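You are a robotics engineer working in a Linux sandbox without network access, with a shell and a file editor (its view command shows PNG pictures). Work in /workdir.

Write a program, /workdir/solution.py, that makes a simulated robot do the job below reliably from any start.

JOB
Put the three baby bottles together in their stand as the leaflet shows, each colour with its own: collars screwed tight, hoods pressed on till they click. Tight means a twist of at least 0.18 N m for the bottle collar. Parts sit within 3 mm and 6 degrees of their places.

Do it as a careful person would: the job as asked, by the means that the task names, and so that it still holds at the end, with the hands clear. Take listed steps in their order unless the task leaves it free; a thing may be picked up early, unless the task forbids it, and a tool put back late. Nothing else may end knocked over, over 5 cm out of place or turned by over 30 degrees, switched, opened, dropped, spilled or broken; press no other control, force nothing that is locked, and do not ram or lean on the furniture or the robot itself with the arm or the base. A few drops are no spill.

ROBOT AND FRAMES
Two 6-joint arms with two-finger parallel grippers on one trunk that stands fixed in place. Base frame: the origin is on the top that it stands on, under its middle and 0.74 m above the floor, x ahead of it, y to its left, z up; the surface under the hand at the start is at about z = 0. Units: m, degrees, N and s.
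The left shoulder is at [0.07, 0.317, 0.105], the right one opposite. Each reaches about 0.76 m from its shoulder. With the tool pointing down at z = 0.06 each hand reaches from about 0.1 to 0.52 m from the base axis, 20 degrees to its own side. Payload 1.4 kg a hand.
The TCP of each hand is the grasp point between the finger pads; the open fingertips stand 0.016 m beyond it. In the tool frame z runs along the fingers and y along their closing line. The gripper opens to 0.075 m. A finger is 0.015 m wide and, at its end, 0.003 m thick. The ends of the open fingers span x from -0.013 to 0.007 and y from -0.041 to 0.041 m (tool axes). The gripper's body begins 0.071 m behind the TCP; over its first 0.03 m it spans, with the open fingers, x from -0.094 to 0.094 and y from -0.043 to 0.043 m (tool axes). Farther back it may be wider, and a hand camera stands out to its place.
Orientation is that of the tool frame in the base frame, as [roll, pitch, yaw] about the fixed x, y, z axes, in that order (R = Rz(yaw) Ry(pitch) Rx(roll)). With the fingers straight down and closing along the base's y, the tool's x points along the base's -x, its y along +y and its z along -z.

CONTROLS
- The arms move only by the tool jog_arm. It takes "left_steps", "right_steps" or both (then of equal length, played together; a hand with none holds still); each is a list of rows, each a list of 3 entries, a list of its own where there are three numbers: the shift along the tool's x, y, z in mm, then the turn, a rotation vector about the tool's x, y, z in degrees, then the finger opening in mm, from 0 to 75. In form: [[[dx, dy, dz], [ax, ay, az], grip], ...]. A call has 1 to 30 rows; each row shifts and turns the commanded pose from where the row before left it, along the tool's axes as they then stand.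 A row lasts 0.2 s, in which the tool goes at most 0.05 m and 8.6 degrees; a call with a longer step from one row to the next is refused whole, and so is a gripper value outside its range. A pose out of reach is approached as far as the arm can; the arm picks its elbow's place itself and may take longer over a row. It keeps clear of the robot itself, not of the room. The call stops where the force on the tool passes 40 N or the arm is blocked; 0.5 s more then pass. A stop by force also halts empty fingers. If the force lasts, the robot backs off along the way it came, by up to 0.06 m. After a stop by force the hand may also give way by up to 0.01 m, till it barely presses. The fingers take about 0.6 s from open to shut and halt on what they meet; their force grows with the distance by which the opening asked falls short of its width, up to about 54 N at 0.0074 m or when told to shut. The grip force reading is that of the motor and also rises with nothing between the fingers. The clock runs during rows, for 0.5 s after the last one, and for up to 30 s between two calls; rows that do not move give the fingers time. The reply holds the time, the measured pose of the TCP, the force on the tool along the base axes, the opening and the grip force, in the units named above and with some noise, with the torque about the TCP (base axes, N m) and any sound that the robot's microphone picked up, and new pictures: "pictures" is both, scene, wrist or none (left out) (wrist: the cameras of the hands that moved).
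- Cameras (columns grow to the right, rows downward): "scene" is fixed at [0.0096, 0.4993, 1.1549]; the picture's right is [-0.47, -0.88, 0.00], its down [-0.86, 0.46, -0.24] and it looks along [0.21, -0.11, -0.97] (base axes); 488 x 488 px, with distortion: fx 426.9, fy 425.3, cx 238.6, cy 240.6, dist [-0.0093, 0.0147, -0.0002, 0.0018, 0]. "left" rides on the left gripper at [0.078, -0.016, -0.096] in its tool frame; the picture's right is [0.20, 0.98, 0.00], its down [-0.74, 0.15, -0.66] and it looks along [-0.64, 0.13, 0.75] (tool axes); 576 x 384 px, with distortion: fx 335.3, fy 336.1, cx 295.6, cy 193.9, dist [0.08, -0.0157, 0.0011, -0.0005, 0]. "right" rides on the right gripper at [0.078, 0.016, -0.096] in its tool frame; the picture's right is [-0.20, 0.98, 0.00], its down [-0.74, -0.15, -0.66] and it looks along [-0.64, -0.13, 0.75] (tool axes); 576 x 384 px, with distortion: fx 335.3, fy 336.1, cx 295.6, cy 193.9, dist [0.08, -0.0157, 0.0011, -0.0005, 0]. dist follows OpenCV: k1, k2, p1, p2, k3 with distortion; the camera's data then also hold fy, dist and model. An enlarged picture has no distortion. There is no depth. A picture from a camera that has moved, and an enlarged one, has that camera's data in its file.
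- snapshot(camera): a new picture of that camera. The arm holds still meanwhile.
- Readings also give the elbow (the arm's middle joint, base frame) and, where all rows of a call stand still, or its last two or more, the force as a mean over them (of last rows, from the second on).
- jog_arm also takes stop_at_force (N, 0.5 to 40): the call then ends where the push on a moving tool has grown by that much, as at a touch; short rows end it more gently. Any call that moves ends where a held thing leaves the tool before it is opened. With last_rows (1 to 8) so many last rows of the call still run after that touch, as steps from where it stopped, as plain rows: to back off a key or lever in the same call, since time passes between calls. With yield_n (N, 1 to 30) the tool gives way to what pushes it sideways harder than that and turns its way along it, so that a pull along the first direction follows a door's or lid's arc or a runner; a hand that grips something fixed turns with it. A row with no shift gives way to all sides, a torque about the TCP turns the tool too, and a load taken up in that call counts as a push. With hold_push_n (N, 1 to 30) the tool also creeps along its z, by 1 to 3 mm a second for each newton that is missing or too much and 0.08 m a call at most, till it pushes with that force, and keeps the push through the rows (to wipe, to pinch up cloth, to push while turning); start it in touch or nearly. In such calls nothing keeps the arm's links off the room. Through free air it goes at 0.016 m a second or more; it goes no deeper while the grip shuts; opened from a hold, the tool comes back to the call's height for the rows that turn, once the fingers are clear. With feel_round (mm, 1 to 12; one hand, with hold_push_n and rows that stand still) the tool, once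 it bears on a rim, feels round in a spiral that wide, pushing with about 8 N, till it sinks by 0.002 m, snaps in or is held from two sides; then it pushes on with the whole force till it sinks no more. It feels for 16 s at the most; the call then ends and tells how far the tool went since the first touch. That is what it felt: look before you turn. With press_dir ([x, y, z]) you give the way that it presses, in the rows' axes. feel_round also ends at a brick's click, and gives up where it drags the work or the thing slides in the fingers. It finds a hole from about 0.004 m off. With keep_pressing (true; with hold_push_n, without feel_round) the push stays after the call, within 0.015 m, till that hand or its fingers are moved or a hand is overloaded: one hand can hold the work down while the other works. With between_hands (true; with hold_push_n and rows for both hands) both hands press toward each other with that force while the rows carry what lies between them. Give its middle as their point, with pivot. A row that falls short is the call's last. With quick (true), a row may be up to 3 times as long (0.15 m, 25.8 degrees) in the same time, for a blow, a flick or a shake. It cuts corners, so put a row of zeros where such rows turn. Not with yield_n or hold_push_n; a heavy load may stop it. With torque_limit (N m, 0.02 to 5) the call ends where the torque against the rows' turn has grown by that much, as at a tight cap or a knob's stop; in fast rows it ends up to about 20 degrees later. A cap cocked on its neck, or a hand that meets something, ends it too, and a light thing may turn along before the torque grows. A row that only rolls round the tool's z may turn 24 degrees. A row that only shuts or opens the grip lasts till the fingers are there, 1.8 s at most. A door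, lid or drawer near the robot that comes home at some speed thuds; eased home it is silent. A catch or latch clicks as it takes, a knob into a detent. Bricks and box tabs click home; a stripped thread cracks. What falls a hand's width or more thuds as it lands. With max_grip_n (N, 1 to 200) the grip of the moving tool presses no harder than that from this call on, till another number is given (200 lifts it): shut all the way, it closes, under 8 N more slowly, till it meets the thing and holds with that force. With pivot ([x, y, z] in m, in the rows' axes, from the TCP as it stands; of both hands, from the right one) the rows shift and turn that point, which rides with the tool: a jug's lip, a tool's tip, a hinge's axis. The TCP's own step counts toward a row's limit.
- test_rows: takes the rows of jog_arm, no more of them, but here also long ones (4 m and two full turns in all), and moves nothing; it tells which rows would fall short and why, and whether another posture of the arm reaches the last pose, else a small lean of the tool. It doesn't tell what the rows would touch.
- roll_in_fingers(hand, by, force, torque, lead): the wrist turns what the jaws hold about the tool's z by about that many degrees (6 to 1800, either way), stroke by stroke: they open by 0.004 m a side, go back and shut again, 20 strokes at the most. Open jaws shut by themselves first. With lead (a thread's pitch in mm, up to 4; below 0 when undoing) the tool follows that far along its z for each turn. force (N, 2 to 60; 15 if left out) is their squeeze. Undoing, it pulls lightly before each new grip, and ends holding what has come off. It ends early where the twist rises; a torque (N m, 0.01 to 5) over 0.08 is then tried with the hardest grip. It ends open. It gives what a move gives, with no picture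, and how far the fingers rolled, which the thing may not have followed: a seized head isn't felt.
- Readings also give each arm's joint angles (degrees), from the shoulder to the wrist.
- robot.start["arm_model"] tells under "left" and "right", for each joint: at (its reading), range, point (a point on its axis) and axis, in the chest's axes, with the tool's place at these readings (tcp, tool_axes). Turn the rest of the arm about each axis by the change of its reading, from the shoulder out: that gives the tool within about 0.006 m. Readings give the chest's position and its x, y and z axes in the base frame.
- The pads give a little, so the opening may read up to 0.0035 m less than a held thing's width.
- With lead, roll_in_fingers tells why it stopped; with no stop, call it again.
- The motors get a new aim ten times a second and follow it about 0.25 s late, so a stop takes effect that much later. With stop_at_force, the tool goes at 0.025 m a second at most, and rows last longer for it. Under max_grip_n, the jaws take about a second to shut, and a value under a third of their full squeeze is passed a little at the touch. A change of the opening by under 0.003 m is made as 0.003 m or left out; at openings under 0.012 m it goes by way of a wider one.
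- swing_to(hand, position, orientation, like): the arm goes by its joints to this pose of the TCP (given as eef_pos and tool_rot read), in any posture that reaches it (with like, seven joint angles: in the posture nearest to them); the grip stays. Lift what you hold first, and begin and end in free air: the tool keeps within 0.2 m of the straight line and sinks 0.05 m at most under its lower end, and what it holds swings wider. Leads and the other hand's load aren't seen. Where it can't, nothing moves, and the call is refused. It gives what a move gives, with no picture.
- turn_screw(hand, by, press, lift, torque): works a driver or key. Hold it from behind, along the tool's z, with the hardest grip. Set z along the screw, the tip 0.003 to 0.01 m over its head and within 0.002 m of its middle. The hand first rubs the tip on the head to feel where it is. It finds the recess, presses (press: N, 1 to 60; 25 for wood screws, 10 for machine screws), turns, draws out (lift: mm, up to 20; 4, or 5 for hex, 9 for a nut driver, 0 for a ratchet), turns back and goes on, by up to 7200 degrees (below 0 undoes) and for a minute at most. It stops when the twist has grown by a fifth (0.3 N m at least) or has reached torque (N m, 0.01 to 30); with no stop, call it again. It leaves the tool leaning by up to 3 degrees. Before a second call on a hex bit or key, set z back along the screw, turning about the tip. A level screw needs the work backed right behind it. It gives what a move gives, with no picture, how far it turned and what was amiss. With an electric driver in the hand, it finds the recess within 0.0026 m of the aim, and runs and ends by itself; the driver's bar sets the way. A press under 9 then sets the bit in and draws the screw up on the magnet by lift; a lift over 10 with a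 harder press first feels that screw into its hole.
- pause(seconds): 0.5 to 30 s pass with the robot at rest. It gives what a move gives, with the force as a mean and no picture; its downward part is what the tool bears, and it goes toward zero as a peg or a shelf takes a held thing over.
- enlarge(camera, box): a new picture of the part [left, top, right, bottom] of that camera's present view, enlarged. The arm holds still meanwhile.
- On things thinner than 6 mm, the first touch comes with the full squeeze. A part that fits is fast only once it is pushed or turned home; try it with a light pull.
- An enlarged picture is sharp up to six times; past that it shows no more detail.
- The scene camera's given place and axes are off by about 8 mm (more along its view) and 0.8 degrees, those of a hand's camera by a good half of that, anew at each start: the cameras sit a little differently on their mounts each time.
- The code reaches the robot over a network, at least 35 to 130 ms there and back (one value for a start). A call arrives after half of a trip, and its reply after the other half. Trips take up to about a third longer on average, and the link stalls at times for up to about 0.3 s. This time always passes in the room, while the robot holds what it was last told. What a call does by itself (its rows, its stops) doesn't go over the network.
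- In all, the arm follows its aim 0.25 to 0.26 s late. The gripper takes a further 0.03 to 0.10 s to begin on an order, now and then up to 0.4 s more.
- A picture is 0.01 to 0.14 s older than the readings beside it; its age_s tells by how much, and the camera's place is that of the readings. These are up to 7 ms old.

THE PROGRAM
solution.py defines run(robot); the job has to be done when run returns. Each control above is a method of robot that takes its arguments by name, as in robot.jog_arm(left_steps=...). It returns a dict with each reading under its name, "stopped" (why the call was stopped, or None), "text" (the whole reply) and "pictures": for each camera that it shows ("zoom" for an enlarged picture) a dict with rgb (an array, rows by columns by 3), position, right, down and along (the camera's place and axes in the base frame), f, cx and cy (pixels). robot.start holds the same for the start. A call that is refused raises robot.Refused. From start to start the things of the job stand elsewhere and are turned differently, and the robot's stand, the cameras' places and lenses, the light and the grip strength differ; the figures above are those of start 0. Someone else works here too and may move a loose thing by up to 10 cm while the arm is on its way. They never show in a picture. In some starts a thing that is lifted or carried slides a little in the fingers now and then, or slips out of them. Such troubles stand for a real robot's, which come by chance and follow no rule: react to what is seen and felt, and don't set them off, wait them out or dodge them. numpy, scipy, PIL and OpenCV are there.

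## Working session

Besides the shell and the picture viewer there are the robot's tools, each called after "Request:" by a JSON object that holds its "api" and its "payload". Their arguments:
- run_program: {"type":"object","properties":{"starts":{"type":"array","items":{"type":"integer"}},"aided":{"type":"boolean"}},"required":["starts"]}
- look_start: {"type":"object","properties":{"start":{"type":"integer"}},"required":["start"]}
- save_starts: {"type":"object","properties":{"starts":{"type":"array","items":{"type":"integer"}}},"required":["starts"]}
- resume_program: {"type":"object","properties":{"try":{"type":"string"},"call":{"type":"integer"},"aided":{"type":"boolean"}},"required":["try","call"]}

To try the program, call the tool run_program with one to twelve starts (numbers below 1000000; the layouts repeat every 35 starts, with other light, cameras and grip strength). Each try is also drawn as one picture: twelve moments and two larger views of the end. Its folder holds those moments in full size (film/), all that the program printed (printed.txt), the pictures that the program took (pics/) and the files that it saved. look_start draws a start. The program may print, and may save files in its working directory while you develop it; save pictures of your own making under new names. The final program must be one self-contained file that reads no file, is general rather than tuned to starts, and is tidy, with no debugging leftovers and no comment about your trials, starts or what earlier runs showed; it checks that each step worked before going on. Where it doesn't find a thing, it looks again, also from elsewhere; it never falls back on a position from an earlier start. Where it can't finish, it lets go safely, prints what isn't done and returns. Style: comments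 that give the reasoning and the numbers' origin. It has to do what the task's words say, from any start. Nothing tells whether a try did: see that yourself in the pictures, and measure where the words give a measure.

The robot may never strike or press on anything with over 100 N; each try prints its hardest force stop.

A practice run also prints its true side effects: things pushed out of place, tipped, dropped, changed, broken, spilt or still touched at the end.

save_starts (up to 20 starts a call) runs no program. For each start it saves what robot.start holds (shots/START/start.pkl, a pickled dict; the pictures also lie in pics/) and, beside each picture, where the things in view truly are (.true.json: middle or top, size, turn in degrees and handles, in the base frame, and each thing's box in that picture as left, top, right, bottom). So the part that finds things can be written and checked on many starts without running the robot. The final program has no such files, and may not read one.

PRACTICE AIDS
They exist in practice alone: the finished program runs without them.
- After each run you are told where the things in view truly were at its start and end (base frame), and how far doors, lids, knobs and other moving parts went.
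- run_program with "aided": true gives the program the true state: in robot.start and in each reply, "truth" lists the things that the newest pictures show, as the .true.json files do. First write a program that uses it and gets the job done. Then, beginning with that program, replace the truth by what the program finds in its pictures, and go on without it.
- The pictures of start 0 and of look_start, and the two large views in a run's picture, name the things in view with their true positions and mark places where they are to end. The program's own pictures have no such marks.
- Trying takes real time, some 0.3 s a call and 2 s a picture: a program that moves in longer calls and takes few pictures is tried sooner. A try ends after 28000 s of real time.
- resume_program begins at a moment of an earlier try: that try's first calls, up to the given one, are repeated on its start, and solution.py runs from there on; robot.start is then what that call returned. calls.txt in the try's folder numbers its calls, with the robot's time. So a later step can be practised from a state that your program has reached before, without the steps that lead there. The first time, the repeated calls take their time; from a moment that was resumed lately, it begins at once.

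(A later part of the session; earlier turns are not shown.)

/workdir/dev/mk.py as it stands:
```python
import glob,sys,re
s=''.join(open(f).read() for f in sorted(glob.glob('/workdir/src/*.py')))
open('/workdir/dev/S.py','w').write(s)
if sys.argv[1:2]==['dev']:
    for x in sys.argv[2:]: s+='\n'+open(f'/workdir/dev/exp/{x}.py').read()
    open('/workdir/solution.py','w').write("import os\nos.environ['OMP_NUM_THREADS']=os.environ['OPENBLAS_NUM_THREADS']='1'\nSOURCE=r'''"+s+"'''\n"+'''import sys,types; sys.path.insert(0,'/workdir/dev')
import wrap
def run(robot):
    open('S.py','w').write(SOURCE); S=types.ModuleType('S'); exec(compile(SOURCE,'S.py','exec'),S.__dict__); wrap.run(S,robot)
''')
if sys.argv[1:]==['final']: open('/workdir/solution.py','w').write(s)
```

View /workdir/v/ends.png

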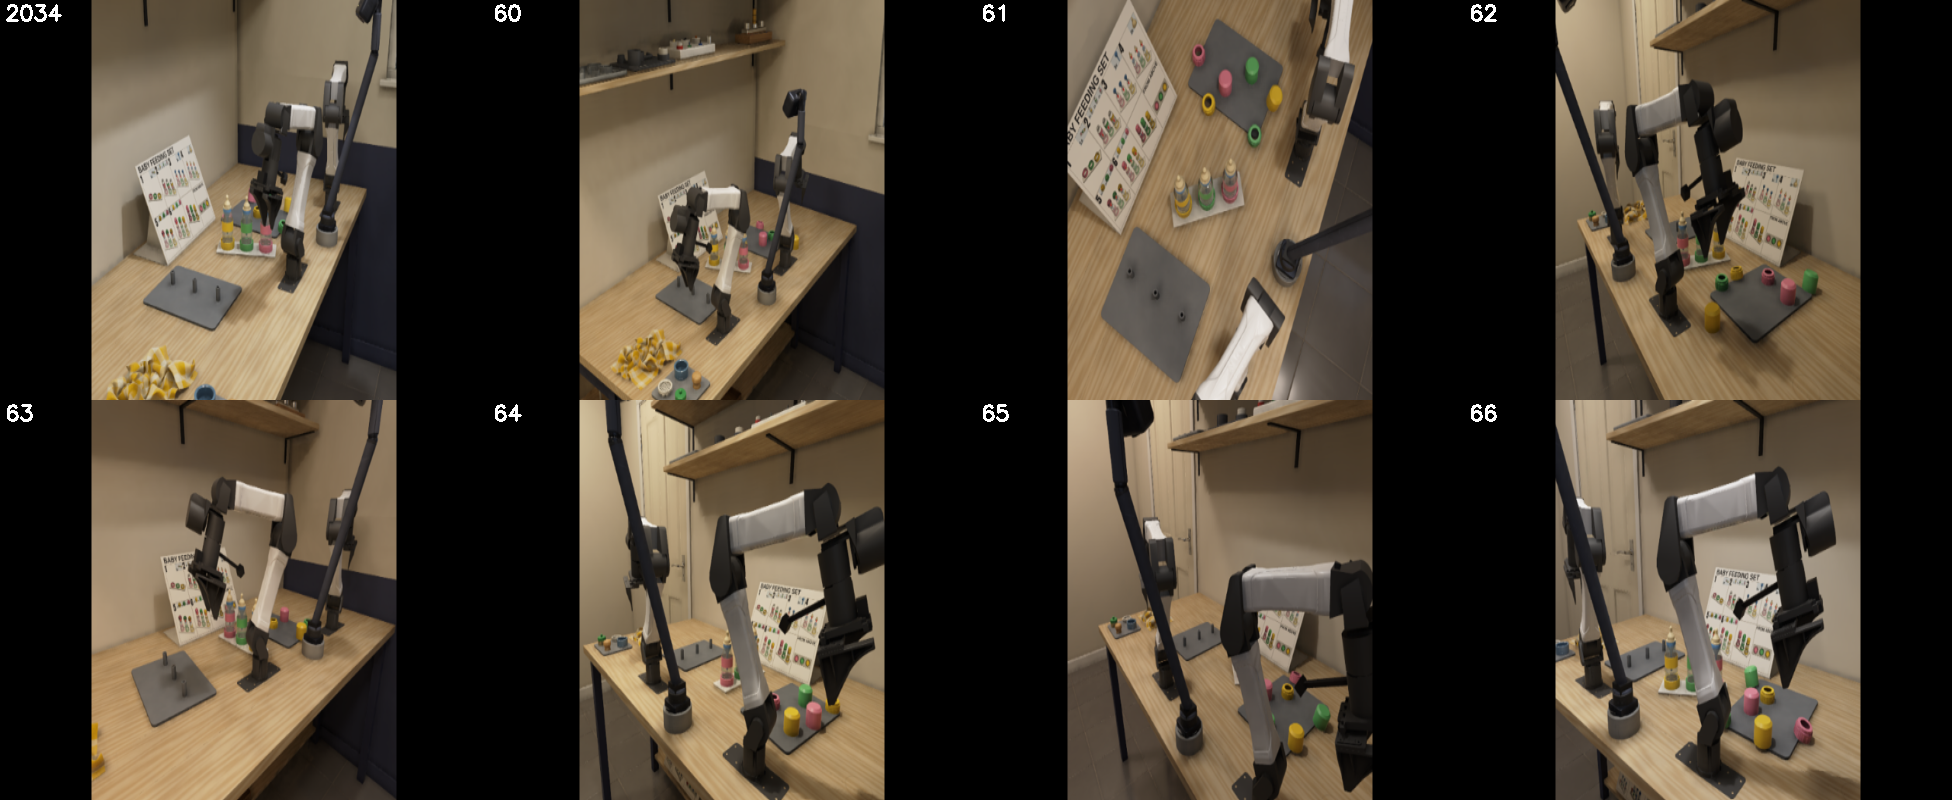

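```bash
cd /workdir; python3 dev/audit.py 051 "{60:(.32,-.088,27),62:(.326,-.14,-20),66:(.296,-.042,123),2034:(.312,.228,19)}" a
```

```text
(no output)
```

View /workdir/v/a.png

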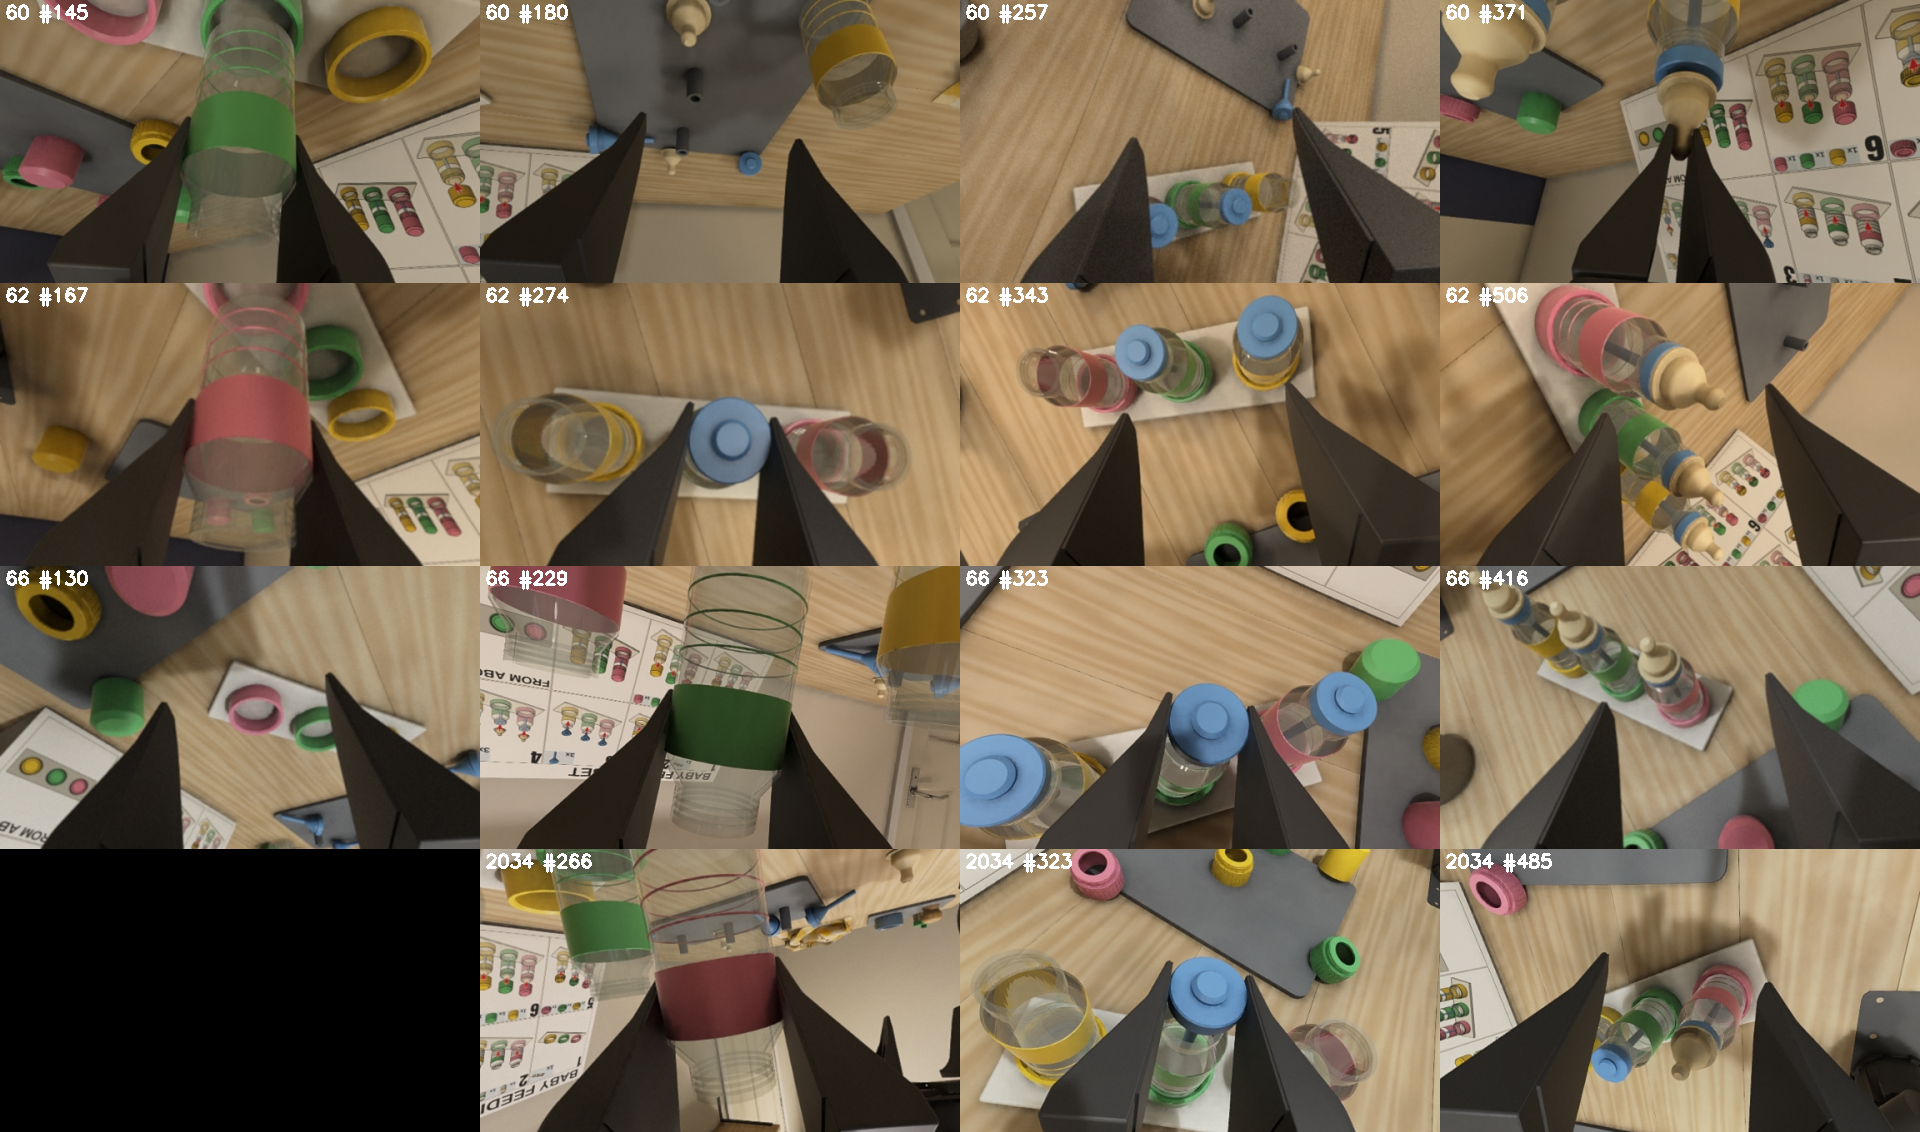

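```bash
cd /workdir; rm -rf old/src_ctx16a; cp -r src old/src_ctx16a; python3 dev/mk.py final; python3 -m py_compile solution.py && echo ok; awk 'length>120{print FILENAME": "FNR": "length}' solution.py; wc -l solution.py; grep -nE "open\(|import os|pickle|truth|/workdir" solution.py; cp solution.py old/solution_cand052.py; rm -f runs/051_*/log.pkl; df -h /workdir | tail -1
```

```text
ok
2291 solution.py
301:# What separates an arm's readings from the truth, and the size to expect of each: the joints'
/dev/vda        252G  3.3G   78G   4% /
```

Request:
{"api": "run_program", "payload": {"starts": [2036,2037,2038,2039,2040,2041,2042,2044,2045,2046,2069,2078]}}

```text
start 2036: the program ran to its end; ended at 1228 s after 738 calls; force stops 0; side effects: none; picture: runs/052_start2036/film.png
truly, at the start (base frame, m): bottle stand middle [0.356, 0.161, 0.016], turned -15.0 degrees; baby bottle middle [0.309, 0.604, 0.063], turned 172.0 degrees; bottle vent middle [0.144, 0.442, 0.016], turned -39.0 degrees; bottle teat middle [0.22, 0.522, 0.027], turned -142.0 degrees; baby bottle middle [0.43, 0.565, 0.063], turned -180.0 degrees; bottle vent middle [0.321, 0.485, 0.02], turned 79.0 degrees; bottle teat middle [0.293, 0.404, 0.027], turned -121.0 degrees; baby bottle middle [0.22, 0.626, 0.063], turned 13.0 degrees; bottle vent middle [0.442, 0.382, 0.017], turned 167.0 degrees; bottle teat middle [0.546, 0.491, 0.019], turned 38.0 degrees; bottle collar middle [0.365, -0.01, 0.022], turned -61.0 degrees; teat hood middle [0.3, -0.192, 0.032], turned -6.0 degrees; bottle collar middle [0.24, 0.031, 0.022], turned 24.0 degrees; teat hood middle [0.464, -0.182, 0.032], turned -51.0 degrees; bottle collar middle [0.501, -0.06, 0.019], turned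 -103.0 degrees; teat hood middle [0.175, -0.143, 0.032], turned -175.0 degrees
truly, at the end (base frame, m): bottle stand middle [0.357, 0.161, 0.016], turned -15.0 degrees; baby bottle middle [0.272, 0.182, 0.064], turned 88.0 degrees; baby bottle middle [0.442, 0.138, 0.064], turned -52.0 degrees; bottle collar middle [0.272, 0.182, 0.12], turned -173.0 degrees; teat hood middle [0.272, 0.182, 0.15], turned 27.0 degrees; bottle collar middle [0.442, 0.138, 0.12], turned 164.0 degrees; teat hood middle [0.442, 0.138, 0.15], turned -124.0 degrees; drying board middle [0.315, 0.511, 0.022], turned -88.0 degrees
green bottle placed
pink bottle placed
yellow bottle placed
blue vent placed
blue vent placed
blue vent placed
beige teat placed
beige teat placed
beige teat placed
green collar placed
pink collar placed
yellow collar placed
green collar tight
pink collar tight
yellow collar tight
green hood placed
pink hood placed
yellow hood placed
green hood clicked
pink hood clicked
yellow hood clicked
green bottle done
pink bottle done
yellow bottle done

start 2037: the program ran to its end; ended at 1333 s after 777 calls; force stops 0; side effects: none; picture: runs/052_start2037/film.png
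truly, at the start (base frame, m): bottle stand middle [0.313, 0.235, 0.016], turned 113.0 degrees; baby bottle middle [0.334, 0.604, 0.063], turned 26.0 degrees; bottle vent middle [0.214, 0.533, 0.016], turned -19.0 degrees; bottle teat middle [0.199, 0.459, 0.023], turned 100.0 degrees; baby bottle middle [0.448, 0.737, 0.026], turned 179.0 degrees; bottle vent middle [0.41, 0.529, 0.022], turned -7.0 degrees; bottle teat middle [0.41, 0.583, 0.027], turned -93.0 degrees; baby bottle middle [0.104, 0.532, 0.055], turned 23.0 degrees; bottle vent middle [0.53, 0.525, 0.016], turned 63.0 degrees; bottle teat middle [0.321, 0.434, 0.027], turned 82.0 degrees; bottle collar middle [0.539, -0.209, 0.018], turned -167.0 degrees; teat hood middle [0.355, 0.04, 0.03], turned -149.0 degrees; bottle collar middle [0.23, 0.006, 0.022], turned 161.0 degrees; teat hood middle [0.42, -0.099, 0.032], turned 126.0 degrees; bottle collar middle [0.401, -0.216, 0.02], turned 54.0 degrees; teat hood middle [0.151, -0.08, 0.024], turned -127.0 degrees
truly, at the end (base frame, m): bottle stand middle [0.313, 0.235, 0.016], turned 113.0 degrees; baby bottle middle [0.348, 0.155, 0.064], turned -72.0 degrees; bottle vent middle [0.279, 0.316, 0.09], turned 145.0 degrees; baby bottle middle [0.313, 0.235, 0.064], turned -168.0 degrees; baby bottle middle [0.279, 0.316, 0.064], turned -71.0 degrees; bottle vent middle [0.349, 0.155, 0.09], turned 96.0 degrees; bottle collar middle [0.348, 0.155, 0.12], turned 157.0 degrees; teat hood middle [0.348, 0.155, 0.15], turned -176.0 degrees; bottle collar middle [0.313, 0.235, 0.12], turned 106.0 degrees; teat hood middle [0.313, 0.235, 0.15], turned 162.0 degrees; bottle collar middle [0.279, 0.316, 0.12], turned -110.0 degrees; teat hood middle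 [0.279, 0.316, 0.15], turned -45.0 degrees; drying board middle [0.375, 0.535, 0.022], turned -90.0 degrees
pink bottle placed
yellow bottle placed
green bottle placed
blue vent placed
blue vent placed
blue vent placed
beige teat placed
beige teat placed
beige teat placed
green collar placed
pink collar placed
yellow collar placed
green collar tight
pink collar tight
yellow collar tight
green hood placed
pink hood placed
yellow hood placed
green hood clicked
pink hood clicked
yellow hood clicked
green bottle done
pink bottle done
yellow bottle done

start 2038: the program ran to its end; ended at 1316 s after 759 calls; force stops 0; side effects: none; picture: runs/052_start2038/film.png
truly, at the start (base frame, m): bottle stand middle [0.39, 0.202, 0.016], turned -125.0 degrees; baby bottle middle [0.397, 0.63, 0.063], turned 106.0 degrees; bottle vent middle [0.185, 0.44, 0.012], turned 27.0 degrees; bottle teat middle [0.061, 0.556, 0.019], turned -73.0 degrees; baby bottle middle [0.504, 0.619, 0.063], turned 125.0 degrees; bottle vent middle [0.347, 0.513, 0.02], turned -171.0 degrees; bottle teat middle [0.391, 0.397, 0.022], turned -168.0 degrees; baby bottle middle [0.12, 0.51, 0.026], turned 92.0 degrees; bottle vent middle [0.46, 0.525, 0.02], turned -7.0 degrees; bottle teat middle [0.471, 0.404, 0.024], turned -18.0 degrees; bottle collar middle [0.335, -0.109, 0.022], turned -13.0 degrees; teat hood middle [0.408, -0.128, 0.032], turned -174.0 degrees; bottle collar middle [0.228, -0.017, 0.022], turned -48.0 degrees; teat hood middle [0.554, -0.148, 0.03], turned -63.0 degrees; bottle collar middle [0.363, 0.012, 0.022], turned -109.0 degrees; teat hood middle [0.244, -0.131, 0.032], turned -69.0 degrees
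truly, at the end (base frame, m): bottle stand middle [0.39, 0.202, 0.016], turned -125.0 degrees; baby bottle middle [0.44, 0.274, 0.064], turned 62.0 degrees; baby bottle middle [0.39, 0.202, 0.064], turned 55.0 degrees; bottle vent middle [0.391, 0.202, 0.09], turned -41.0 degrees; baby bottle middle [0.34, 0.129, 0.064], turned -115.0 degrees; bottle vent middle [0.44, 0.274, 0.09], turned -45.0 degrees; bottle collar middle [0.44, 0.274, 0.12], turned -81.0 degrees; teat hood middle [0.44, 0.274, 0.15], turned -106.0 degrees; bottle collar middle [0.39, 0.202, 0.12], turned -120.0 degrees; teat hood middle [0.39, 0.202, 0.15], turned -35.0 degrees; bottle collar middle [0.34, 0.129, 0.12], turned 86.0 degrees; teat hood middle [0.34, 0.129, 0.15], turned -34.0 degrees; drying board middle [0.375, 0.535, 0.022], turned -90.0 degrees
green bottle placed
pink bottle placed
yellow bottle placed
blue vent placed
blue vent placed
blue vent placed
beige teat placed
beige teat placed
beige teat placed
green collar placed
pink collar placed
yellow collar placed
green collar tight
pink collar tight
yellow collar tight
green hood placed
pink hood placed
yellow hood placed
green hood clicked
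pink hood clicked
yellow hood clicked
green bottle done
pink bottle done
yellow bottle done

start 2039: the program ran to its end; ended at 1229 s after 721 calls; force stops 0; side effects: none; picture: runs/052_start2039/film.png
truly, at the start (base frame, m): bottle stand middle [0.418, -0.152, 0.016], turned 85.0 degrees; baby bottle middle [0.394, 0.231, 0.063], turned -40.0 degrees; bottle vent middle [0.191, 0.071, 0.017], turned 118.0 degrees; bottle teat middle [0.292, 0.31, 0.023], turned 79.0 degrees; baby bottle middle [0.499, 0.282, 0.063], turned 132.0 degrees; bottle vent middle [0.337, 0.123, 0.02], turned 58.0 degrees; baby bottle middle [0.218, 0.377, 0.026], turned 178.0 degrees; bottle vent middle [0.48, 0.174, 0.02], turned 110.0 degrees; bottle teat middle [0.495, 0.073, 0.027], turned -52.0 degrees; bottle collar middle [0.493, -0.344, 0.022], turned -134.0 degrees; teat hood middle [0.329, -0.487, 0.032], turned -169.0 degrees; bottle collar middle [0.167, -0.389, 0.014], turned -116.0 degrees; teat hood middle [0.391, -0.581, 0.029], turned -83.0 degrees; bottle collar middle [0.354, -0.367, 0.022], turned 30.0 degrees; teat hood middle [0.256, -0.36, 0.032], turned -87.0 degrees; drying board middle [0.37, 0.172, 0.022], turned -93.0 degrees
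truly, at the end (base frame, m): bottle stand middle [0.418, -0.152, 0.016], turned 85.0 degrees; baby bottle middle [0.411, -0.24, 0.064], turned -60.0 degrees; bottle vent middle [0.41, -0.24, 0.09], turned 30.0 degrees; bottle teat middle [0.427, -0.064, 0.146], turned -97.0 degrees; baby bottle middle [0.419, -0.153, 0.064], turned 80.0 degrees; bottle vent middle [0.427, -0.064, 0.09], turned 43.0 degrees; bottle teat middle [0.41, -0.239, 0.146], turned -177.0 degrees; baby bottle middle [0.427, -0.064, 0.064], turned 54.0 degrees; bottle vent middle [0.419, -0.152, 0.09], turned 72.0 degrees; bottle teat middle [0.42, -0.153, 0.146], turned -85.0 degrees; bottle collar middle [0.411, -0.24, 0.12], turned 154.0 degrees; bottle collar middle [0.419, -0.153, 0.12], turned -113.0 degrees; teat hood middle [0.419, -0.153, 0.15], turned 22.0 degrees; bottle collar middle [0.427, -0.064, 0.12], turned -34.0 degrees; teat hood middle [0.427, -0.064, 0.15], turned -116.0 degrees; drip dish middle [0.095, 0.565, 0.023], turned -90.0 degrees
green bottle placed
pink bottle placed
yellow bottle placed
blue vent placed
blue vent placed
blue vent placed
beige teat placed
beige teat placed
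beige teat placed
green collar placed
pink collar placed
yellow collar placed
green collar tight
pink collar tight
yellow collar tight
green hood placed
pink hood placed
yellow hood placed
green hood clicked
pink hood clicked
yellow hood clicked
green bottle done
pink bottle done
yellow bottle done

start 2040: the program ran to its end; ended at 1286 s after 745 calls; force stops 0; side effects: none; picture: runs/052_start2040/film.png
truly, at the start (base frame, m): bottle stand middle [0.376, -0.027, 0.016], turned -121.0 degrees; baby bottle middle [0.396, 0.362, 0.063], turned -155.0 degrees; bottle vent middle [0.167, 0.317, 0.012], turned 7.0 degrees; bottle teat middle [0.214, 0.207, 0.024], turned 124.0 degrees; baby bottle middle [0.518, 0.406, 0.063], turned 53.0 degrees; bottle vent middle [0.371, 0.44, 0.012], turned 94.0 degrees; bottle teat middle [0.551, 0.327, 0.023], turned 133.0 degrees; baby bottle middle [0.298, 0.358, 0.063], turned -175.0 degrees; bottle vent middle [0.44, 0.25, 0.02], turned -91.0 degrees; bottle teat middle [0.363, 0.231, 0.027], turned 170.0 degrees; bottle collar middle [0.446, -0.249, 0.022], turned -99.0 degrees; teat hood middle [0.394, -0.441, 0.032], turned -48.0 degrees; bottle collar middle [0.274, -0.361, 0.022], turned -65.0 degrees; teat hood middle [0.531, -0.423, 0.032], turned -27.0 degrees; bottle collar middle [0.479, -0.341, 0.022], turned 113.0 degrees; teat hood middle [0.305, -0.474, 0.032], turned 64.0 degrees
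truly, at the end (base frame, m): bottle stand middle [0.376, -0.027, 0.016], turned -121.0 degrees; baby bottle middle [0.422, 0.048, 0.064], turned 160.0 degrees; bottle teat middle [0.376, -0.026, 0.146], turned 5.0 degrees; baby bottle middle [0.377, -0.027, 0.064], turned -49.0 degrees; baby bottle middle [0.331, -0.102, 0.064], turned -53.0 degrees; bottle vent middle [0.421, 0.049, 0.09], turned -59.0 degrees; bottle teat middle [0.421, 0.049, 0.146], turned 121.0 degrees; bottle collar middle [0.422, 0.048, 0.12], turned -178.0 degrees; teat hood middle [0.422, 0.048, 0.15], turned -1.0 degrees; bottle collar middle [0.377, -0.027, 0.12], turned 149.0 degrees; teat hood middle [0.377, -0.027, 0.15], turned 29.0 degrees; drip dish middle [0.095, 0.665, 0.023], turned -90.0 degrees; wooden knob middle [0.008, 0.665, 0.028], turned -90.0 degrees; drying board middle [0.055, 0.71, 0.004], turned -90.0 degrees; drying board middle [0.368, -0.377, 0.004], turned -78.0 degrees; yellow towel middle [0.284, 0.696, 0.015], its own corners [[0.179, 0.569, 0.001], [0.37, 0.578, 0.002], [0.381, 0.819, 0.001], [0.188, 0.813, 0.001]], 33% lying open
green bottle placed
pink bottle placed
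yellow bottle placed
blue vent placed
blue vent placed
blue vent placed
beige teat placed
beige teat placed
beige teat placed
green collar placed
pink collar placed
trouble: the right arm was stopped in row 7 (right hand): the held thing left the tool; the commanded pose is now the measured one
yellow collar placed
green collar tight
pink collar tight
yellow collar tight
green hood placed
pink hood placed
yellow hood placed
green hood clicked
pink hood clicked
yellow hood clicked
green bottle done
pink bottle done
yellow bottle done

start 2041: the program ran to its end; ended at 1255 s after 739 calls; force stops 0; side effects: none; picture: runs/052_start2041/film.png
truly, at the start (base frame, m): bottle stand middle [0.354, -0.032, 0.016], turned 65.0 degrees; baby bottle middle [0.317, 0.387, 0.063], turned 102.0 degrees; bottle vent middle [0.318, 0.271, 0.02], turned -27.0 degrees; baby bottle middle [0.453, 0.335, 0.063], turned -170.0 degrees; bottle vent middle [0.375, 0.273, 0.05], turned -90.0 degrees; bottle teat middle [0.426, 0.215, 0.027], turned -175.0 degrees; baby bottle middle [0.257, 0.177, 0.063], turned 80.0 degrees; bottle vent middle [0.514, 0.257, 0.02], turned 15.0 degrees; bottle teat middle [0.551, 0.356, 0.023], turned -17.0 degrees; bottle collar middle [0.381, -0.288, 0.022], turned -19.0 degrees; teat hood middle [0.375, -0.478, 0.03], turned 2.0 degrees; bottle collar middle [0.215, -0.348, 0.022], turned -116.0 degrees; teat hood middle [0.468, -0.34, 0.032], turned -83.0 degrees; bottle collar middle [0.383, -0.374, 0.022], turned 37.0 degrees; teat hood middle [0.285, -0.445, 0.032], turned -136.0 degrees; drying board middle [0.375, 0.285, 0.022], turned -90.0 degrees
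truly, at the end (base frame, m): bottle stand middle [0.354, -0.033, 0.016], turned 65.0 degrees; baby bottle middle [0.317, -0.113, 0.064], turned -122.0 degrees; baby bottle middle [0.355, -0.033, 0.064], turned 36.0 degrees; bottle vent middle [0.392, 0.047, 0.09], turned -147.0 degrees; bottle teat middle [0.355, -0.032, 0.146], turned 43.0 degrees; baby bottle middle [0.392, 0.047, 0.064], turned -14.0 degrees; bottle teat middle [0.392, 0.047, 0.146], turned -76.0 degrees; bottle collar middle [0.317, -0.113, 0.12], turned 148.0 degrees; teat hood middle [0.317, -0.113, 0.15], turned 100.0 degrees; bottle collar middle [0.355, -0.033, 0.12], turned 25.0 degrees; teat hood middle [0.355, -0.033, 0.15], turned -36.0 degrees; bottle collar middle [0.392, 0.047, 0.12], turned -26.0 degrees; yellow towel middle [0.284, 0.696, 0.015], its own corners [[0.179, 0.569, 0.001], [0.37, 0.578, 0.002], [0.381, 0.819, 0.001], [0.188, 0.813, 0.001]], 33% lying open; drying board middle [0.361, -0.351, 0.004], turned -79.0 degrees; drying board middle [0.377, 0.286, 0.022], turned -90.0 degrees
green bottle placed
pink bottle placed
yellow bottle placed
blue vent placed
blue vent placed
blue vent placed
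beige teat placed
beige teat placed
beige teat placed
green collar placed
pink collar placed
yellow collar placed
green collar tight
pink collar tight
yellow collar tight
green hood placed
pink hood placed
yellow hood placed
green hood clicked
pink hood clicked
yellow hood clicked
green bottle done
pink bottle done
yellow bottle done

start 2042: the program ran to its end; ended at 1364 s after 788 calls; force stops 0; side effects: none; picture: runs/052_start2042/film.png
truly, at the start (base frame, m): bottle stand middle [0.35, 0.293, 0.016], turned 158.0 degrees; baby bottle middle [0.34, 0.79, 0.026], turned -174.0 degrees; bottle vent middle [0.184, 0.695, 0.012], turned -19.0 degrees; bottle teat middle [0.237, 0.478, 0.027], turned -62.0 degrees; baby bottle middle [0.617, 0.709, 0.026], turned -84.0 degrees; bottle vent middle [0.486, 0.446, 0.017], turned 133.0 degrees; bottle teat middle [0.333, 0.549, 0.027], turned -100.0 degrees; baby bottle middle [0.26, 0.699, 0.063], turned -62.0 degrees; bottle vent middle [0.417, 0.709, 0.016], turned -17.0 degrees; bottle teat middle [0.544, 0.576, 0.024], turned -74.0 degrees; bottle collar middle [0.408, -0.17, 0.022], turned 95.0 degrees; teat hood middle [0.314, -0.18, 0.032], turned -91.0 degrees; bottle collar middle [0.23, 0.002, 0.022], turned -173.0 degrees; bottle collar middle [0.344, -0.049, 0.022], turned 119.0 degrees; teat hood middle [0.198, -0.102, 0.028], turned 58.0 degrees; drying board middle [0.375, 0.585, 0.022], turned -90.0 degrees
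truly, at the end (base frame, m): bottle stand middle [0.351, 0.293, 0.016], turned 158.0 degrees; baby bottle middle [0.433, 0.26, 0.064], turned 104.0 degrees; bottle vent middle [0.433, 0.26, 0.09], turned 144.0 degrees; baby bottle middle [0.352, 0.293, 0.064], turned -4.0 degrees; baby bottle middle [0.27, 0.327, 0.064], turned -101.0 degrees; bottle vent middle [0.352, 0.293, 0.09], turned 14.0 degrees; bottle collar middle [0.433, 0.26, 0.12], turned 9.0 degrees; teat hood middle [0.433, 0.26, 0.15], turned -18.0 degrees; bottle collar middle [0.352, 0.293, 0.12], turned 143.0 degrees; teat hood middle [0.352, 0.293, 0.15], turned -112.0 degrees; bottle collar middle [0.27, 0.327, 0.12], turned 76.0 degrees; teat hood middle [0.27, 0.327, 0.15], turned 162.0 degrees; drying board middle [0.374, 0.585, 0.022], turned -90.0 degrees
yellow bottle placed
green bottle placed
pink bottle placed
blue vent placed
blue vent placed
blue vent placed
beige teat placed
beige teat placed
beige teat placed
green collar placed
pink collar placed
yellow collar placed
green collar tight
pink collar tight
yellow collar tight
green hood placed
pink hood placed
yellow hood placed
green hood clicked
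pink hood clicked
yellow hood clicked
green bottle done
pink bottle done
yellow bottle done

start 2044: the program ran to its end; ended at 1224 s after 752 calls; force stops 0; side effects: none; picture: runs/052_start2044/film.png
truly, at the start (base frame, m): bottle stand middle [0.4, -0.225, 0.016], turned -39.0 degrees; baby bottle middle [0.419, 0.285, 0.026], turned -4.0 degrees; bottle vent middle [0.103, 0.129, 0.012], turned -26.0 degrees; baby bottle middle [0.514, 0.148, 0.063], turned 78.0 degrees; bottle vent middle [0.427, 0.114, 0.02], turned 151.0 degrees; bottle teat middle [0.404, -0.051, 0.023], turned 167.0 degrees; baby bottle middle [0.304, 0.128, 0.063], turned -146.0 degrees; bottle vent middle [0.494, 0.227, 0.017], turned 31.0 degrees; bottle teat middle [0.483, -0.025, 0.027], turned -87.0 degrees; bottle collar middle [0.464, -0.609, 0.022], turned 30.0 degrees; teat hood middle [0.491, -0.436, 0.032], turned 118.0 degrees; bottle collar middle [0.148, -0.651, 0.014], turned -19.0 degrees; teat hood middle [0.33, -0.684, 0.028], turned -165.0 degrees; bottle collar middle [0.379, -0.515, 0.022], turned 56.0 degrees; teat hood middle [0.274, -0.567, 0.032], turned 77.0 degrees; drying board middle [0.375, 0.085, 0.022], turned -90.0 degrees
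truly, at the end (base frame, m): bottle stand middle [0.401, -0.224, 0.016], turned -40.0 degrees; baby bottle middle [0.333, -0.169, 0.064], turned 172.0 degrees; bottle vent middle [0.468, -0.28, 0.09], turned 100.0 degrees; baby bottle middle [0.401, -0.224, 0.064], turned -117.0 degrees; bottle vent middle [0.401, -0.225, 0.09], turned -64.0 degrees; baby bottle middle [0.469, -0.28, 0.064], turned 133.0 degrees; bottle vent middle [0.333, -0.169, 0.09], turned -56.0 degrees; bottle collar middle [0.333, -0.169, 0.12], turned -66.0 degrees; teat hood middle [0.333, -0.169, 0.15], turned 138.0 degrees; bottle collar middle [0.401, -0.224, 0.12], turned -179.0 degrees; teat hood middle [0.401, -0.224, 0.15], turned -78.0 degrees; bottle collar middle [0.469, -0.28, 0.12], turned -20.0 degrees; teat hood middle [0.469, -0.28, 0.15], turned 118.0 degrees; wooden knob middle [0.008, 0.465, 0.028], turned -90.0 degrees; drip grid middle [0.095, 0.562, 0.017], turned -90.0 degrees; drying board middle [0.055, 0.51, 0.004], turned -90.0 degrees
green bottle placed
pink bottle placed
yellow bottle placed
blue vent placed
blue vent placed
blue vent placed
beige teat placed
beige teat placed
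beige teat placed
green collar placed
pink collar placed
yellow collar placed
green collar tight
pink collar tight
yellow collar tight
green hood placed
pink hood placed
yellow hood placed
green hood clicked
pink hood clicked
yellow hood clicked
green bottle done
pink bottle done
yellow bottle done

start 2045: the program ran to its end; ended at 1365 s after 808 calls; force stops 0; side effects: none; picture: runs/052_start2045/film.png
truly, at the start (base frame, m): bottle stand middle [0.322, 0.112, 0.016], turned 165.0 degrees; baby bottle middle [0.494, 0.563, 0.063], turned -166.0 degrees; bottle vent middle [0.232, 0.633, 0.016], turned -150.0 degrees; bottle teat middle [0.18, 0.385, 0.023], turned 22.0 degrees; baby bottle middle [0.477, 0.482, 0.063], turned 156.0 degrees; bottle vent middle [0.338, 0.506, 0.02], turned -11.0 degrees; bottle teat middle [0.295, 0.384, 0.027], turned -64.0 degrees; baby bottle middle [0.097, 0.573, 0.026], turned 72.0 degrees; bottle vent middle [0.263, 0.493, 0.02], turned 40.0 degrees; bottle teat middle [0.373, 0.38, 0.027], turned -174.0 degrees; bottle collar middle [0.433, -0.059, 0.022], turned 30.0 degrees; teat hood middle [0.328, -0.244, 0.032], turned 136.0 degrees; bottle collar middle [0.218, -0.132, 0.022], turned -125.0 degrees; teat hood middle [0.452, -0.176, 0.032], turned -71.0 degrees; bottle collar middle [0.318, -0.121, 0.022], turned 70.0 degrees; teat hood middle [0.154, -0.252, 0.028], turned -64.0 degrees
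truly, at the end (base frame, m): bottle stand middle [0.323, 0.112, 0.016], turned 165.0 degrees; baby bottle middle [0.409, 0.09, 0.064], turned 152.0 degrees; baby bottle middle [0.324, 0.112, 0.064], turned 49.0 degrees; bottle collar middle [0.409, 0.09, 0.12], turned -76.0 degrees; teat hood middle [0.409, 0.09, 0.15], turned 149.0 degrees; bottle collar middle [0.324, 0.112, 0.12], turned 156.0 degrees; teat hood middle [0.324, 0.112, 0.15], turned -11.0 degrees; bottle collar middle [0.238, 0.134, 0.12], turned 7.0 degrees; teat hood middle [0.238, 0.134, 0.15], turned 71.0 degrees; drying board middle [0.326, 0.483, 0.022], turned -104.0 degrees; drip dish middle [0.045, 0.865, 0.023], turned -90.0 degrees; drying board middle [0.311, -0.128, 0.004], turned -88.0 degrees; wooden knob middle [-0.042, 0.865, 0.028], turned -90.0 degrees
green bottle placed
pink bottle placed
yellow bottle placed
trouble: the left arm was stopped in row 9 (left hand): the held thing left the tool; the commanded pose is now the measured one
blue vent placed
blue vent placed
blue vent placed
trouble: the beige teat is no longer where it was
beige teat placed
beige teat placed
beige teat placed
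green collar placed
pink collar placed
yellow collar placed
green collar tight
pink collar tight
yellow collar tight
green hood placed
pink hood placed
yellow hood placed
green hood clicked
pink hood clicked
yellow hood clicked
green bottle done
pink bottle done
yellow bottle done

start 2046: the program ran to its end; ended at 1319 s after 778 calls; force stops 0; side effects: none; picture: runs/052_start2046/film.png
truly, at the start (base frame, m): bottle stand middle [0.384, -0.101, 0.016], turned 13.0 degrees; baby bottle middle [0.367, 0.394, 0.063], turned -89.0 degrees; bottle vent middle [0.144, 0.419, 0.012], turned 84.0 degrees; bottle teat middle [0.277, 0.36, 0.027], turned -43.0 degrees; baby bottle middle [0.462, 0.392, 0.063], turned -30.0 degrees; bottle vent middle [0.389, 0.292, 0.02], turned 6.0 degrees; bottle teat middle [0.436, 0.164, 0.019], turned -153.0 degrees; bottle vent middle [0.375, 0.447, 0.016], turned -134.0 degrees; bottle teat middle [0.523, 0.307, 0.027], turned 90.0 degrees; bottle collar middle [0.448, -0.289, 0.022], turned -114.0 degrees; teat hood middle [0.328, -0.475, 0.03], turned 28.0 degrees; bottle collar middle [0.299, -0.325, 0.022], turned 177.0 degrees; teat hood middle [0.475, -0.375, 0.032], turned -171.0 degrees; bottle collar middle [0.477, -0.48, 0.019], turned 54.0 degrees; teat hood middle [0.202, -0.441, 0.029], turned 23.0 degrees; drying board middle [0.368, 0.329, 0.022], turned -89.0 degrees
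truly, at the end (base frame, m): bottle stand middle [0.385, -0.102, 0.016], turned 13.0 degrees; bottle vent middle [0.472, -0.081, 0.09], turned 49.0 degrees; bottle teat middle [0.472, -0.08, 0.146], turned 176.0 degrees; baby bottle middle [0.385, -0.102, 0.064], turned -135.0 degrees; bottle vent middle [0.385, -0.102, 0.09], turned 49.0 degrees; baby bottle middle [0.471, -0.081, 0.064], turned -31.0 degrees; teat hood middle [0.3, -0.123, 0.15], turned 155.0 degrees; bottle collar middle [0.385, -0.102, 0.12], turned 14.0 degrees; teat hood middle [0.385, -0.102, 0.15], turned -136.0 degrees; bottle collar middle [0.471, -0.081, 0.12], turned 66.0 degrees; teat hood middle [0.471, -0.081, 0.15], turned -166.0 degrees; drip dish middle [0.095, 0.665, 0.023], turned -90.0 degrees; wooden knob middle [0.008, 0.665, 0.028], turned -90.0 degrees; drying board middle [0.055, 0.71, 0.004], turned -90.0 degrees; yellow towel middle [0.284, 0.696, 0.014], its own corners [[0.179, 0.569, 0.001], [0.37, 0.578, 0.002], [0.381, 0.819, 0.001], [0.188, 0.813, 0.001]], 33% lying open; drying board middle [0.375, -0.345, 0.004], turned -90.0 degrees
green bottle placed
pink bottle placed
yellow bottle placed
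blue vent placed
blue vent placed
blue vent placed
beige teat placed
beige teat placed
trouble: the grip on the beige teat failed at 9 mm
beige teat placed
green collar placed
pink collar placed
yellow collar placed
green collar tight
pink collar tight
yellow collar tight
green hood placed
pink hood placed
yellow hood placed
green hood clicked
pink hood clicked
yellow hood clicked
green bottle done
pink bottle done
yellow bottle done

start 2069: the program ran to its end; ended at 6309 s after 3015 calls; force stops 0; side effects: none; picture: runs/052_start2069/film.png
truly, at the start (base frame, m): bottle stand middle [0.312, 0.228, 0.016], turned 19.0 degrees; baby bottle middle [0.622, 0.563, 0.026], turned 98.0 degrees; bottle vent middle [0.203, 0.614, 0.017], turned 90.0 degrees; bottle teat middle [0.111, 0.497, 0.019], turned -24.0 degrees; baby bottle middle [0.349, 0.788, 0.026], turned -173.0 degrees; bottle vent middle [0.305, 0.569, 0.02], turned 9.0 degrees; bottle teat middle [0.429, 0.683, 0.027], turned 124.0 degrees; baby bottle middle [0.254, 0.787, 0.026], turned -8.0 degrees; bottle vent middle [0.513, 0.469, 0.016], turned 38.0 degrees; bottle teat middle [0.413, 0.622, 0.027], turned -90.0 degrees; bottle collar middle [0.495, 0.075, 0.02], turned 41.0 degrees; teat hood middle [0.466, -0.18, 0.03], turned 60.0 degrees; bottle collar middle [0.209, 0.022, 0.02], turned -127.0 degrees; teat hood middle [0.347, -0.154, 0.032], turned 25.0 degrees; bottle collar middle [0.376, -0.048, 0.022], turned 113.0 degrees; teat hood middle [0.247, -0.162, 0.03], turned 89.0 degrees
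truly, at the end (base frame, m): bottle stand middle [0.312, 0.229, 0.016], turned 19.0 degrees; baby bottle middle [0.229, 0.201, 0.064], turned -151.0 degrees; bottle vent middle [0.397, 0.257, 0.09], turned 63.0 degrees; baby bottle middle [0.313, 0.229, 0.064], turned -53.0 degrees; baby bottle middle [0.397, 0.256, 0.064], turned 104.0 degrees; bottle collar middle [0.229, 0.201, 0.12], turned -165.0 degrees; teat hood middle [0.229, 0.201, 0.15], turned -171.0 degrees; bottle collar middle [0.313, 0.229, 0.12], turned 143.0 degrees; teat hood middle [0.313, 0.229, 0.15], turned 67.0 degrees; bottle collar middle [0.397, 0.256, 0.12], turned 29.0 degrees; teat hood middle [0.383, 0.261, 0.151], turned 152.0 degrees; drying board middle [0.379, 0.586, 0.022], turned -89.0 degrees
green bottle placed
pink bottle placed
yellow bottle placed
blue vent placed
blue vent placed
blue vent placed
beige teat placed
beige teat placed
beige teat placed
green collar placed
pink collar placed
yellow collar placed
green collar tight
pink collar tight
yellow collar tight
green hood placed
pink hood placed
trouble: the yellow hood does not sit in its place
trouble: no yellow hood found
trouble: no yellow hood found
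trouble: no yellow hood found
trouble: no yellow hood found
trouble: no yellow hood found
trouble: no yellow hood found
trouble: no yellow hood found
trouble: no yellow hood found
trouble: no yellow hood found
trouble: no yellow hood found
trouble: no yellow hood found
trouble: no yellow hood found
trouble: no yellow hood found
trouble: no yellow hood found
trouble: no yellow hood found
green hood clicked
pink hood clicked
trouble: no yellow hood found
trouble: no yellow hood found
trouble: no yellow hood found
trouble: no yellow hood found
trouble: no yellow hood found
trouble: no yellow hood found
trouble: no yellow hood found
trouble: no yellow hood found
trouble: no yellow hood found
trouble: no yellow hood found
trouble: no yellow hood found
trouble: no yellow hood found
trouble: no yellow hood found
trouble: no yellow hood found
trouble: no yellow hood found
trouble: no yellow hood found
green bottle done
pink bottle done
not done: the yellow bottle, from fitting the hood on

start 2078: the program ran to its end; ended at 1596 s after 987 calls; force stops 0; side effects: none; picture: runs/052_start2078/film.png
truly, at the start (base frame, m): bottle stand middle [0.262, 0.272, 0.016], turned 158.0 degrees; baby bottle middle [0.279, 0.787, 0.026], turned 178.0 degrees; bottle vent middle [0.096, 0.506, 0.017], turned 108.0 degrees; bottle teat middle [0.008, 0.533, 0.019], turned -7.0 degrees; baby bottle middle [0.417, 0.588, 0.063], turned -80.0 degrees; bottle vent middle [0.29, 0.613, 0.02], turned 73.0 degrees; bottle teat middle [0.339, 0.524, 0.027], turned -27.0 degrees; baby bottle middle [0.156, 0.69, 0.063], turned -60.0 degrees; bottle vent middle [0.419, 0.712, 0.016], turned 115.0 degrees; bottle teat middle [0.261, 0.454, 0.022], turned 102.0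 degrees; bottle collar middle [0.379, 0.067, 0.019], turned 9.0 degrees; teat hood middle [0.363, -0.143, 0.032], turned 111.0 degrees; bottle collar middle [0.157, 0.063, 0.022], turned 4.0 degrees; teat hood middle [0.373, -0.011, 0.032], turned 168.0 degrees; bottle collar middle [0.283, 0.03, 0.022], turned 83.0 degrees; teat hood middle [0.102, -0.104, 0.032], turned 49.0 degrees
truly, at the end (base frame, m): bottle stand middle [0.262, 0.272, 0.016], turned 158.0 degrees; baby bottle middle [0.344, 0.238, 0.064], turned -179.0 degrees; baby bottle middle [0.263, 0.272, 0.064], turned 173.0 degrees; bottle vent middle [0.345, 0.239, 0.09], turned 163.0 degrees; baby bottle middle [0.181, 0.305, 0.064], turned -122.0 degrees; bottle collar middle [0.344, 0.238, 0.12], turned -171.0 degrees; teat hood middle [0.344, 0.238, 0.15], turned 162.0 degrees; bottle collar middle [0.263, 0.272, 0.12], turned 40.0 degrees; teat hood middle [0.263, 0.272, 0.15], turned -157.0 degrees; bottle collar middle [0.181, 0.305, 0.12], turned 21.0 degrees; teat hood middle [0.181, 0.305, 0.15], turned -150.0 degrees; drying board middle [0.275, 0.593, 0.022], turned -92.0 degrees
green bottle placed
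yellow bottle placed
pink bottle placed
blue vent placed
blue vent placed
blue vent placed
beige teat placed
trouble: the left arm was stopped in row 3 (left hand): the held thing left the tool; the commanded pose is now the measured one
beige teat placed
trouble: the left arm was stopped in row 4 (left hand): the held thing left the tool; the commanded pose is now the measured one
trouble: the left arm was stopped in row 5 (left hand): the held thing left the tool; the commanded pose is now the measured one
beige teat placed
green collar placed
pink collar placed
yellow collar placed
green collar tight
pink collar tight
yellow collar tight
green hood placed
pink hood placed
yellow hood placed
green hood clicked
pink hood clicked
yellow hood clicked
green bottle done
pink bottle done
yellow bottle done
```

```bash
cd /workdir; ls runs/052_start2069 | head; ls runs/052_start2069/pics | wc -l; cat dev/seq.py; grep -n "" runs/052_start2069/calls.txt | sed -n '760,860p' | cut -c1-220
```

```text
calls.txt
film
film.png
pics
printed.txt
solution.py
2620
import sys,glob,os
import numpy as np, cv2
from PIL import Image
d,a,b=f'/workdir/runs/{sys.argv[1]}',int(sys.argv[2]),int(sys.argv[3]); step=int(sys.argv[4]) if len(sys.argv)>4 else 1
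out=sys.argv[5] if len(sys.argv)>5 else 'a'
fs=sorted([f for f in glob.glob(d+'/pics/*.png') if 'scene' not in f and a<=int(os.path.basename(f).split('_')[0])<=b],key=lambda f:int(os.path.basename(f).split('_')[0]))[::step]
t=[]
for f in fs:
    im=cv2.resize(np.array(Image.open(f).convert('RGB'))[:340],(320,189),interpolation=cv2.INTER_AREA)
    im=np.uint8(np.clip((im/255.)**.75*255,0,255)).copy()
    cv2.putText(im,os.path.basename(f)[:-4],(4,15),0,.5,(255,255,255),2); t.append(im)
while len(t)%6: t.append(t[0]*0)
Image.fromarray(np.vstack([np.hstack(t[i:i+6]) for i in range(0,len(t),6)])).save(f'/workdir/v/{out}.png'); print(len(fs))
760:760 1366.3 s jog_arm
761:761 1366.4 s snapshot
762:762 1367.8 s jog_arm
763:763 1368.8 s jog_arm
764:764 1371.7 s jog_arm
765:765 1371.8 s snapshot
766:766 1372.8 s jog_arm
767:767 1373.8 s jog_arm
768:768 1376.0 s jog_arm
769:769 1376.8 s jog_arm
770:770 1378.8 s jog_arm
771:771 1379.0 s snapshot
772:772 1382.4 s jog_arm
773:773 1382.5 s snapshot
774:774 1384.1 s jog_arm
775:775 1384.2 s snapshot
776:776 1385.7 s jog_arm
777:777 1385.8 s snapshot
778:778 1387.8 s jog_arm
779:779 1389.2 s jog_arm
780:780 1390.4 s jog_arm
781:781 1392.4 s jog_arm
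782:782 1392.5 s snapshot
783:783 1396.5 s jog_arm
784:784 1400.5 s jog_arm
785:785 1400.6 s snapshot
786:786 1403.4 s jog_arm
787:787 1403.5 s snapshot
788:788 1405.0 s jog_arm
789:789 1407.6 s jog_arm
790:790 1407.7 s snapshot
791:791 1408.7 s jog_arm
792:792 1411.1 s jog_arm
793:793 1411.9 s jog_arm
794:794 1414.0 s jog_arm
795:795 1414.1 s snapshot
796:796 1419.2 s jog_arm
797:797 1419.3 s snapshot
798:798 1420.7 s jog_arm
799:799 1420.8 s snapshot
800:800 1422.4 s jog_arm
801:801 1422.5 s snapshot
802:802 1424.5 s jog_arm
803:803 1426.0 s jog_arm
804:804 1427.2 s jog_arm
805:805 1429.2 s jog_arm
806:806 1429.3 s snapshot
807:807 1432.7 s jog_arm
808:808 1432.8 s snapshot
809:809 1437.0 s jog_arm
810:810 1443.0 s jog_arm
811:811 1443.2 s snapshot
812:812 1444.8 s jog_arm
813:813 1445.8 s jog_arm
814:814 1448.5 s jog_arm
815:815 1448.6 s snapshot
816:816 1449.7 s jog_arm
817:817 1450.7 s jog_arm
818:818 1452.9 s jog_arm
819:819 1453.7 s jog_arm
820:820 1455.7 s jog_arm
821:821 1455.8 s snapshot
822:822 1459.7 s jog_arm
823:823 1459.8 s snapshot
824:824 1461.1 s jog_arm
825:825 1462.1 s jog_arm
826:826 1462.2 s snapshot
827:827 1463.6 s jog_arm
828:828 1463.7 s snapshot
829:829 1465.0 s jog_arm
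830:830 1465.1 s snapshot
831:831 1467.0 s jog_arm
832:832 1469.1 s jog_arm
833:833 1471.1 s jog_arm
834:834 1471.2 s snapshot
835:835 1474.6 s jog_arm
836:836 1474.7 s snapshot
837:837 1477.8 s jog_arm
838:838 1477.9 s snapshot
839:839 1479.4 s jog_arm
840:840 1479.5 s snapshot
841:841 1485.8 s jog_arm
842:842 1485.9 s snapshot
843:843 1489.3 s jog_arm
844:844 1489.4 s snapshot
845:845 1493.6 s jog_arm
846:846 1493.8 s snapshot
847:847 1496.9 s jog_arm
848:848 1497.0 s snapshot
849:849 1499.9 s jog_arm
850:850 1500.0 s snapshot
851:851 1505.7 s jog_arm
852:852 1505.8 s snapshot
853:853 1508.4 s jog_arm
854:854 1508.5 s snapshot
855:855 1512.2 s jog_arm
856:856 1512.3 s snapshot
857:857 1517.8 s jog_arm
858:858 1517.9 s snapshot
859:859 1522.6 s jog_arm
860:860 1522.7 s snapshot
```

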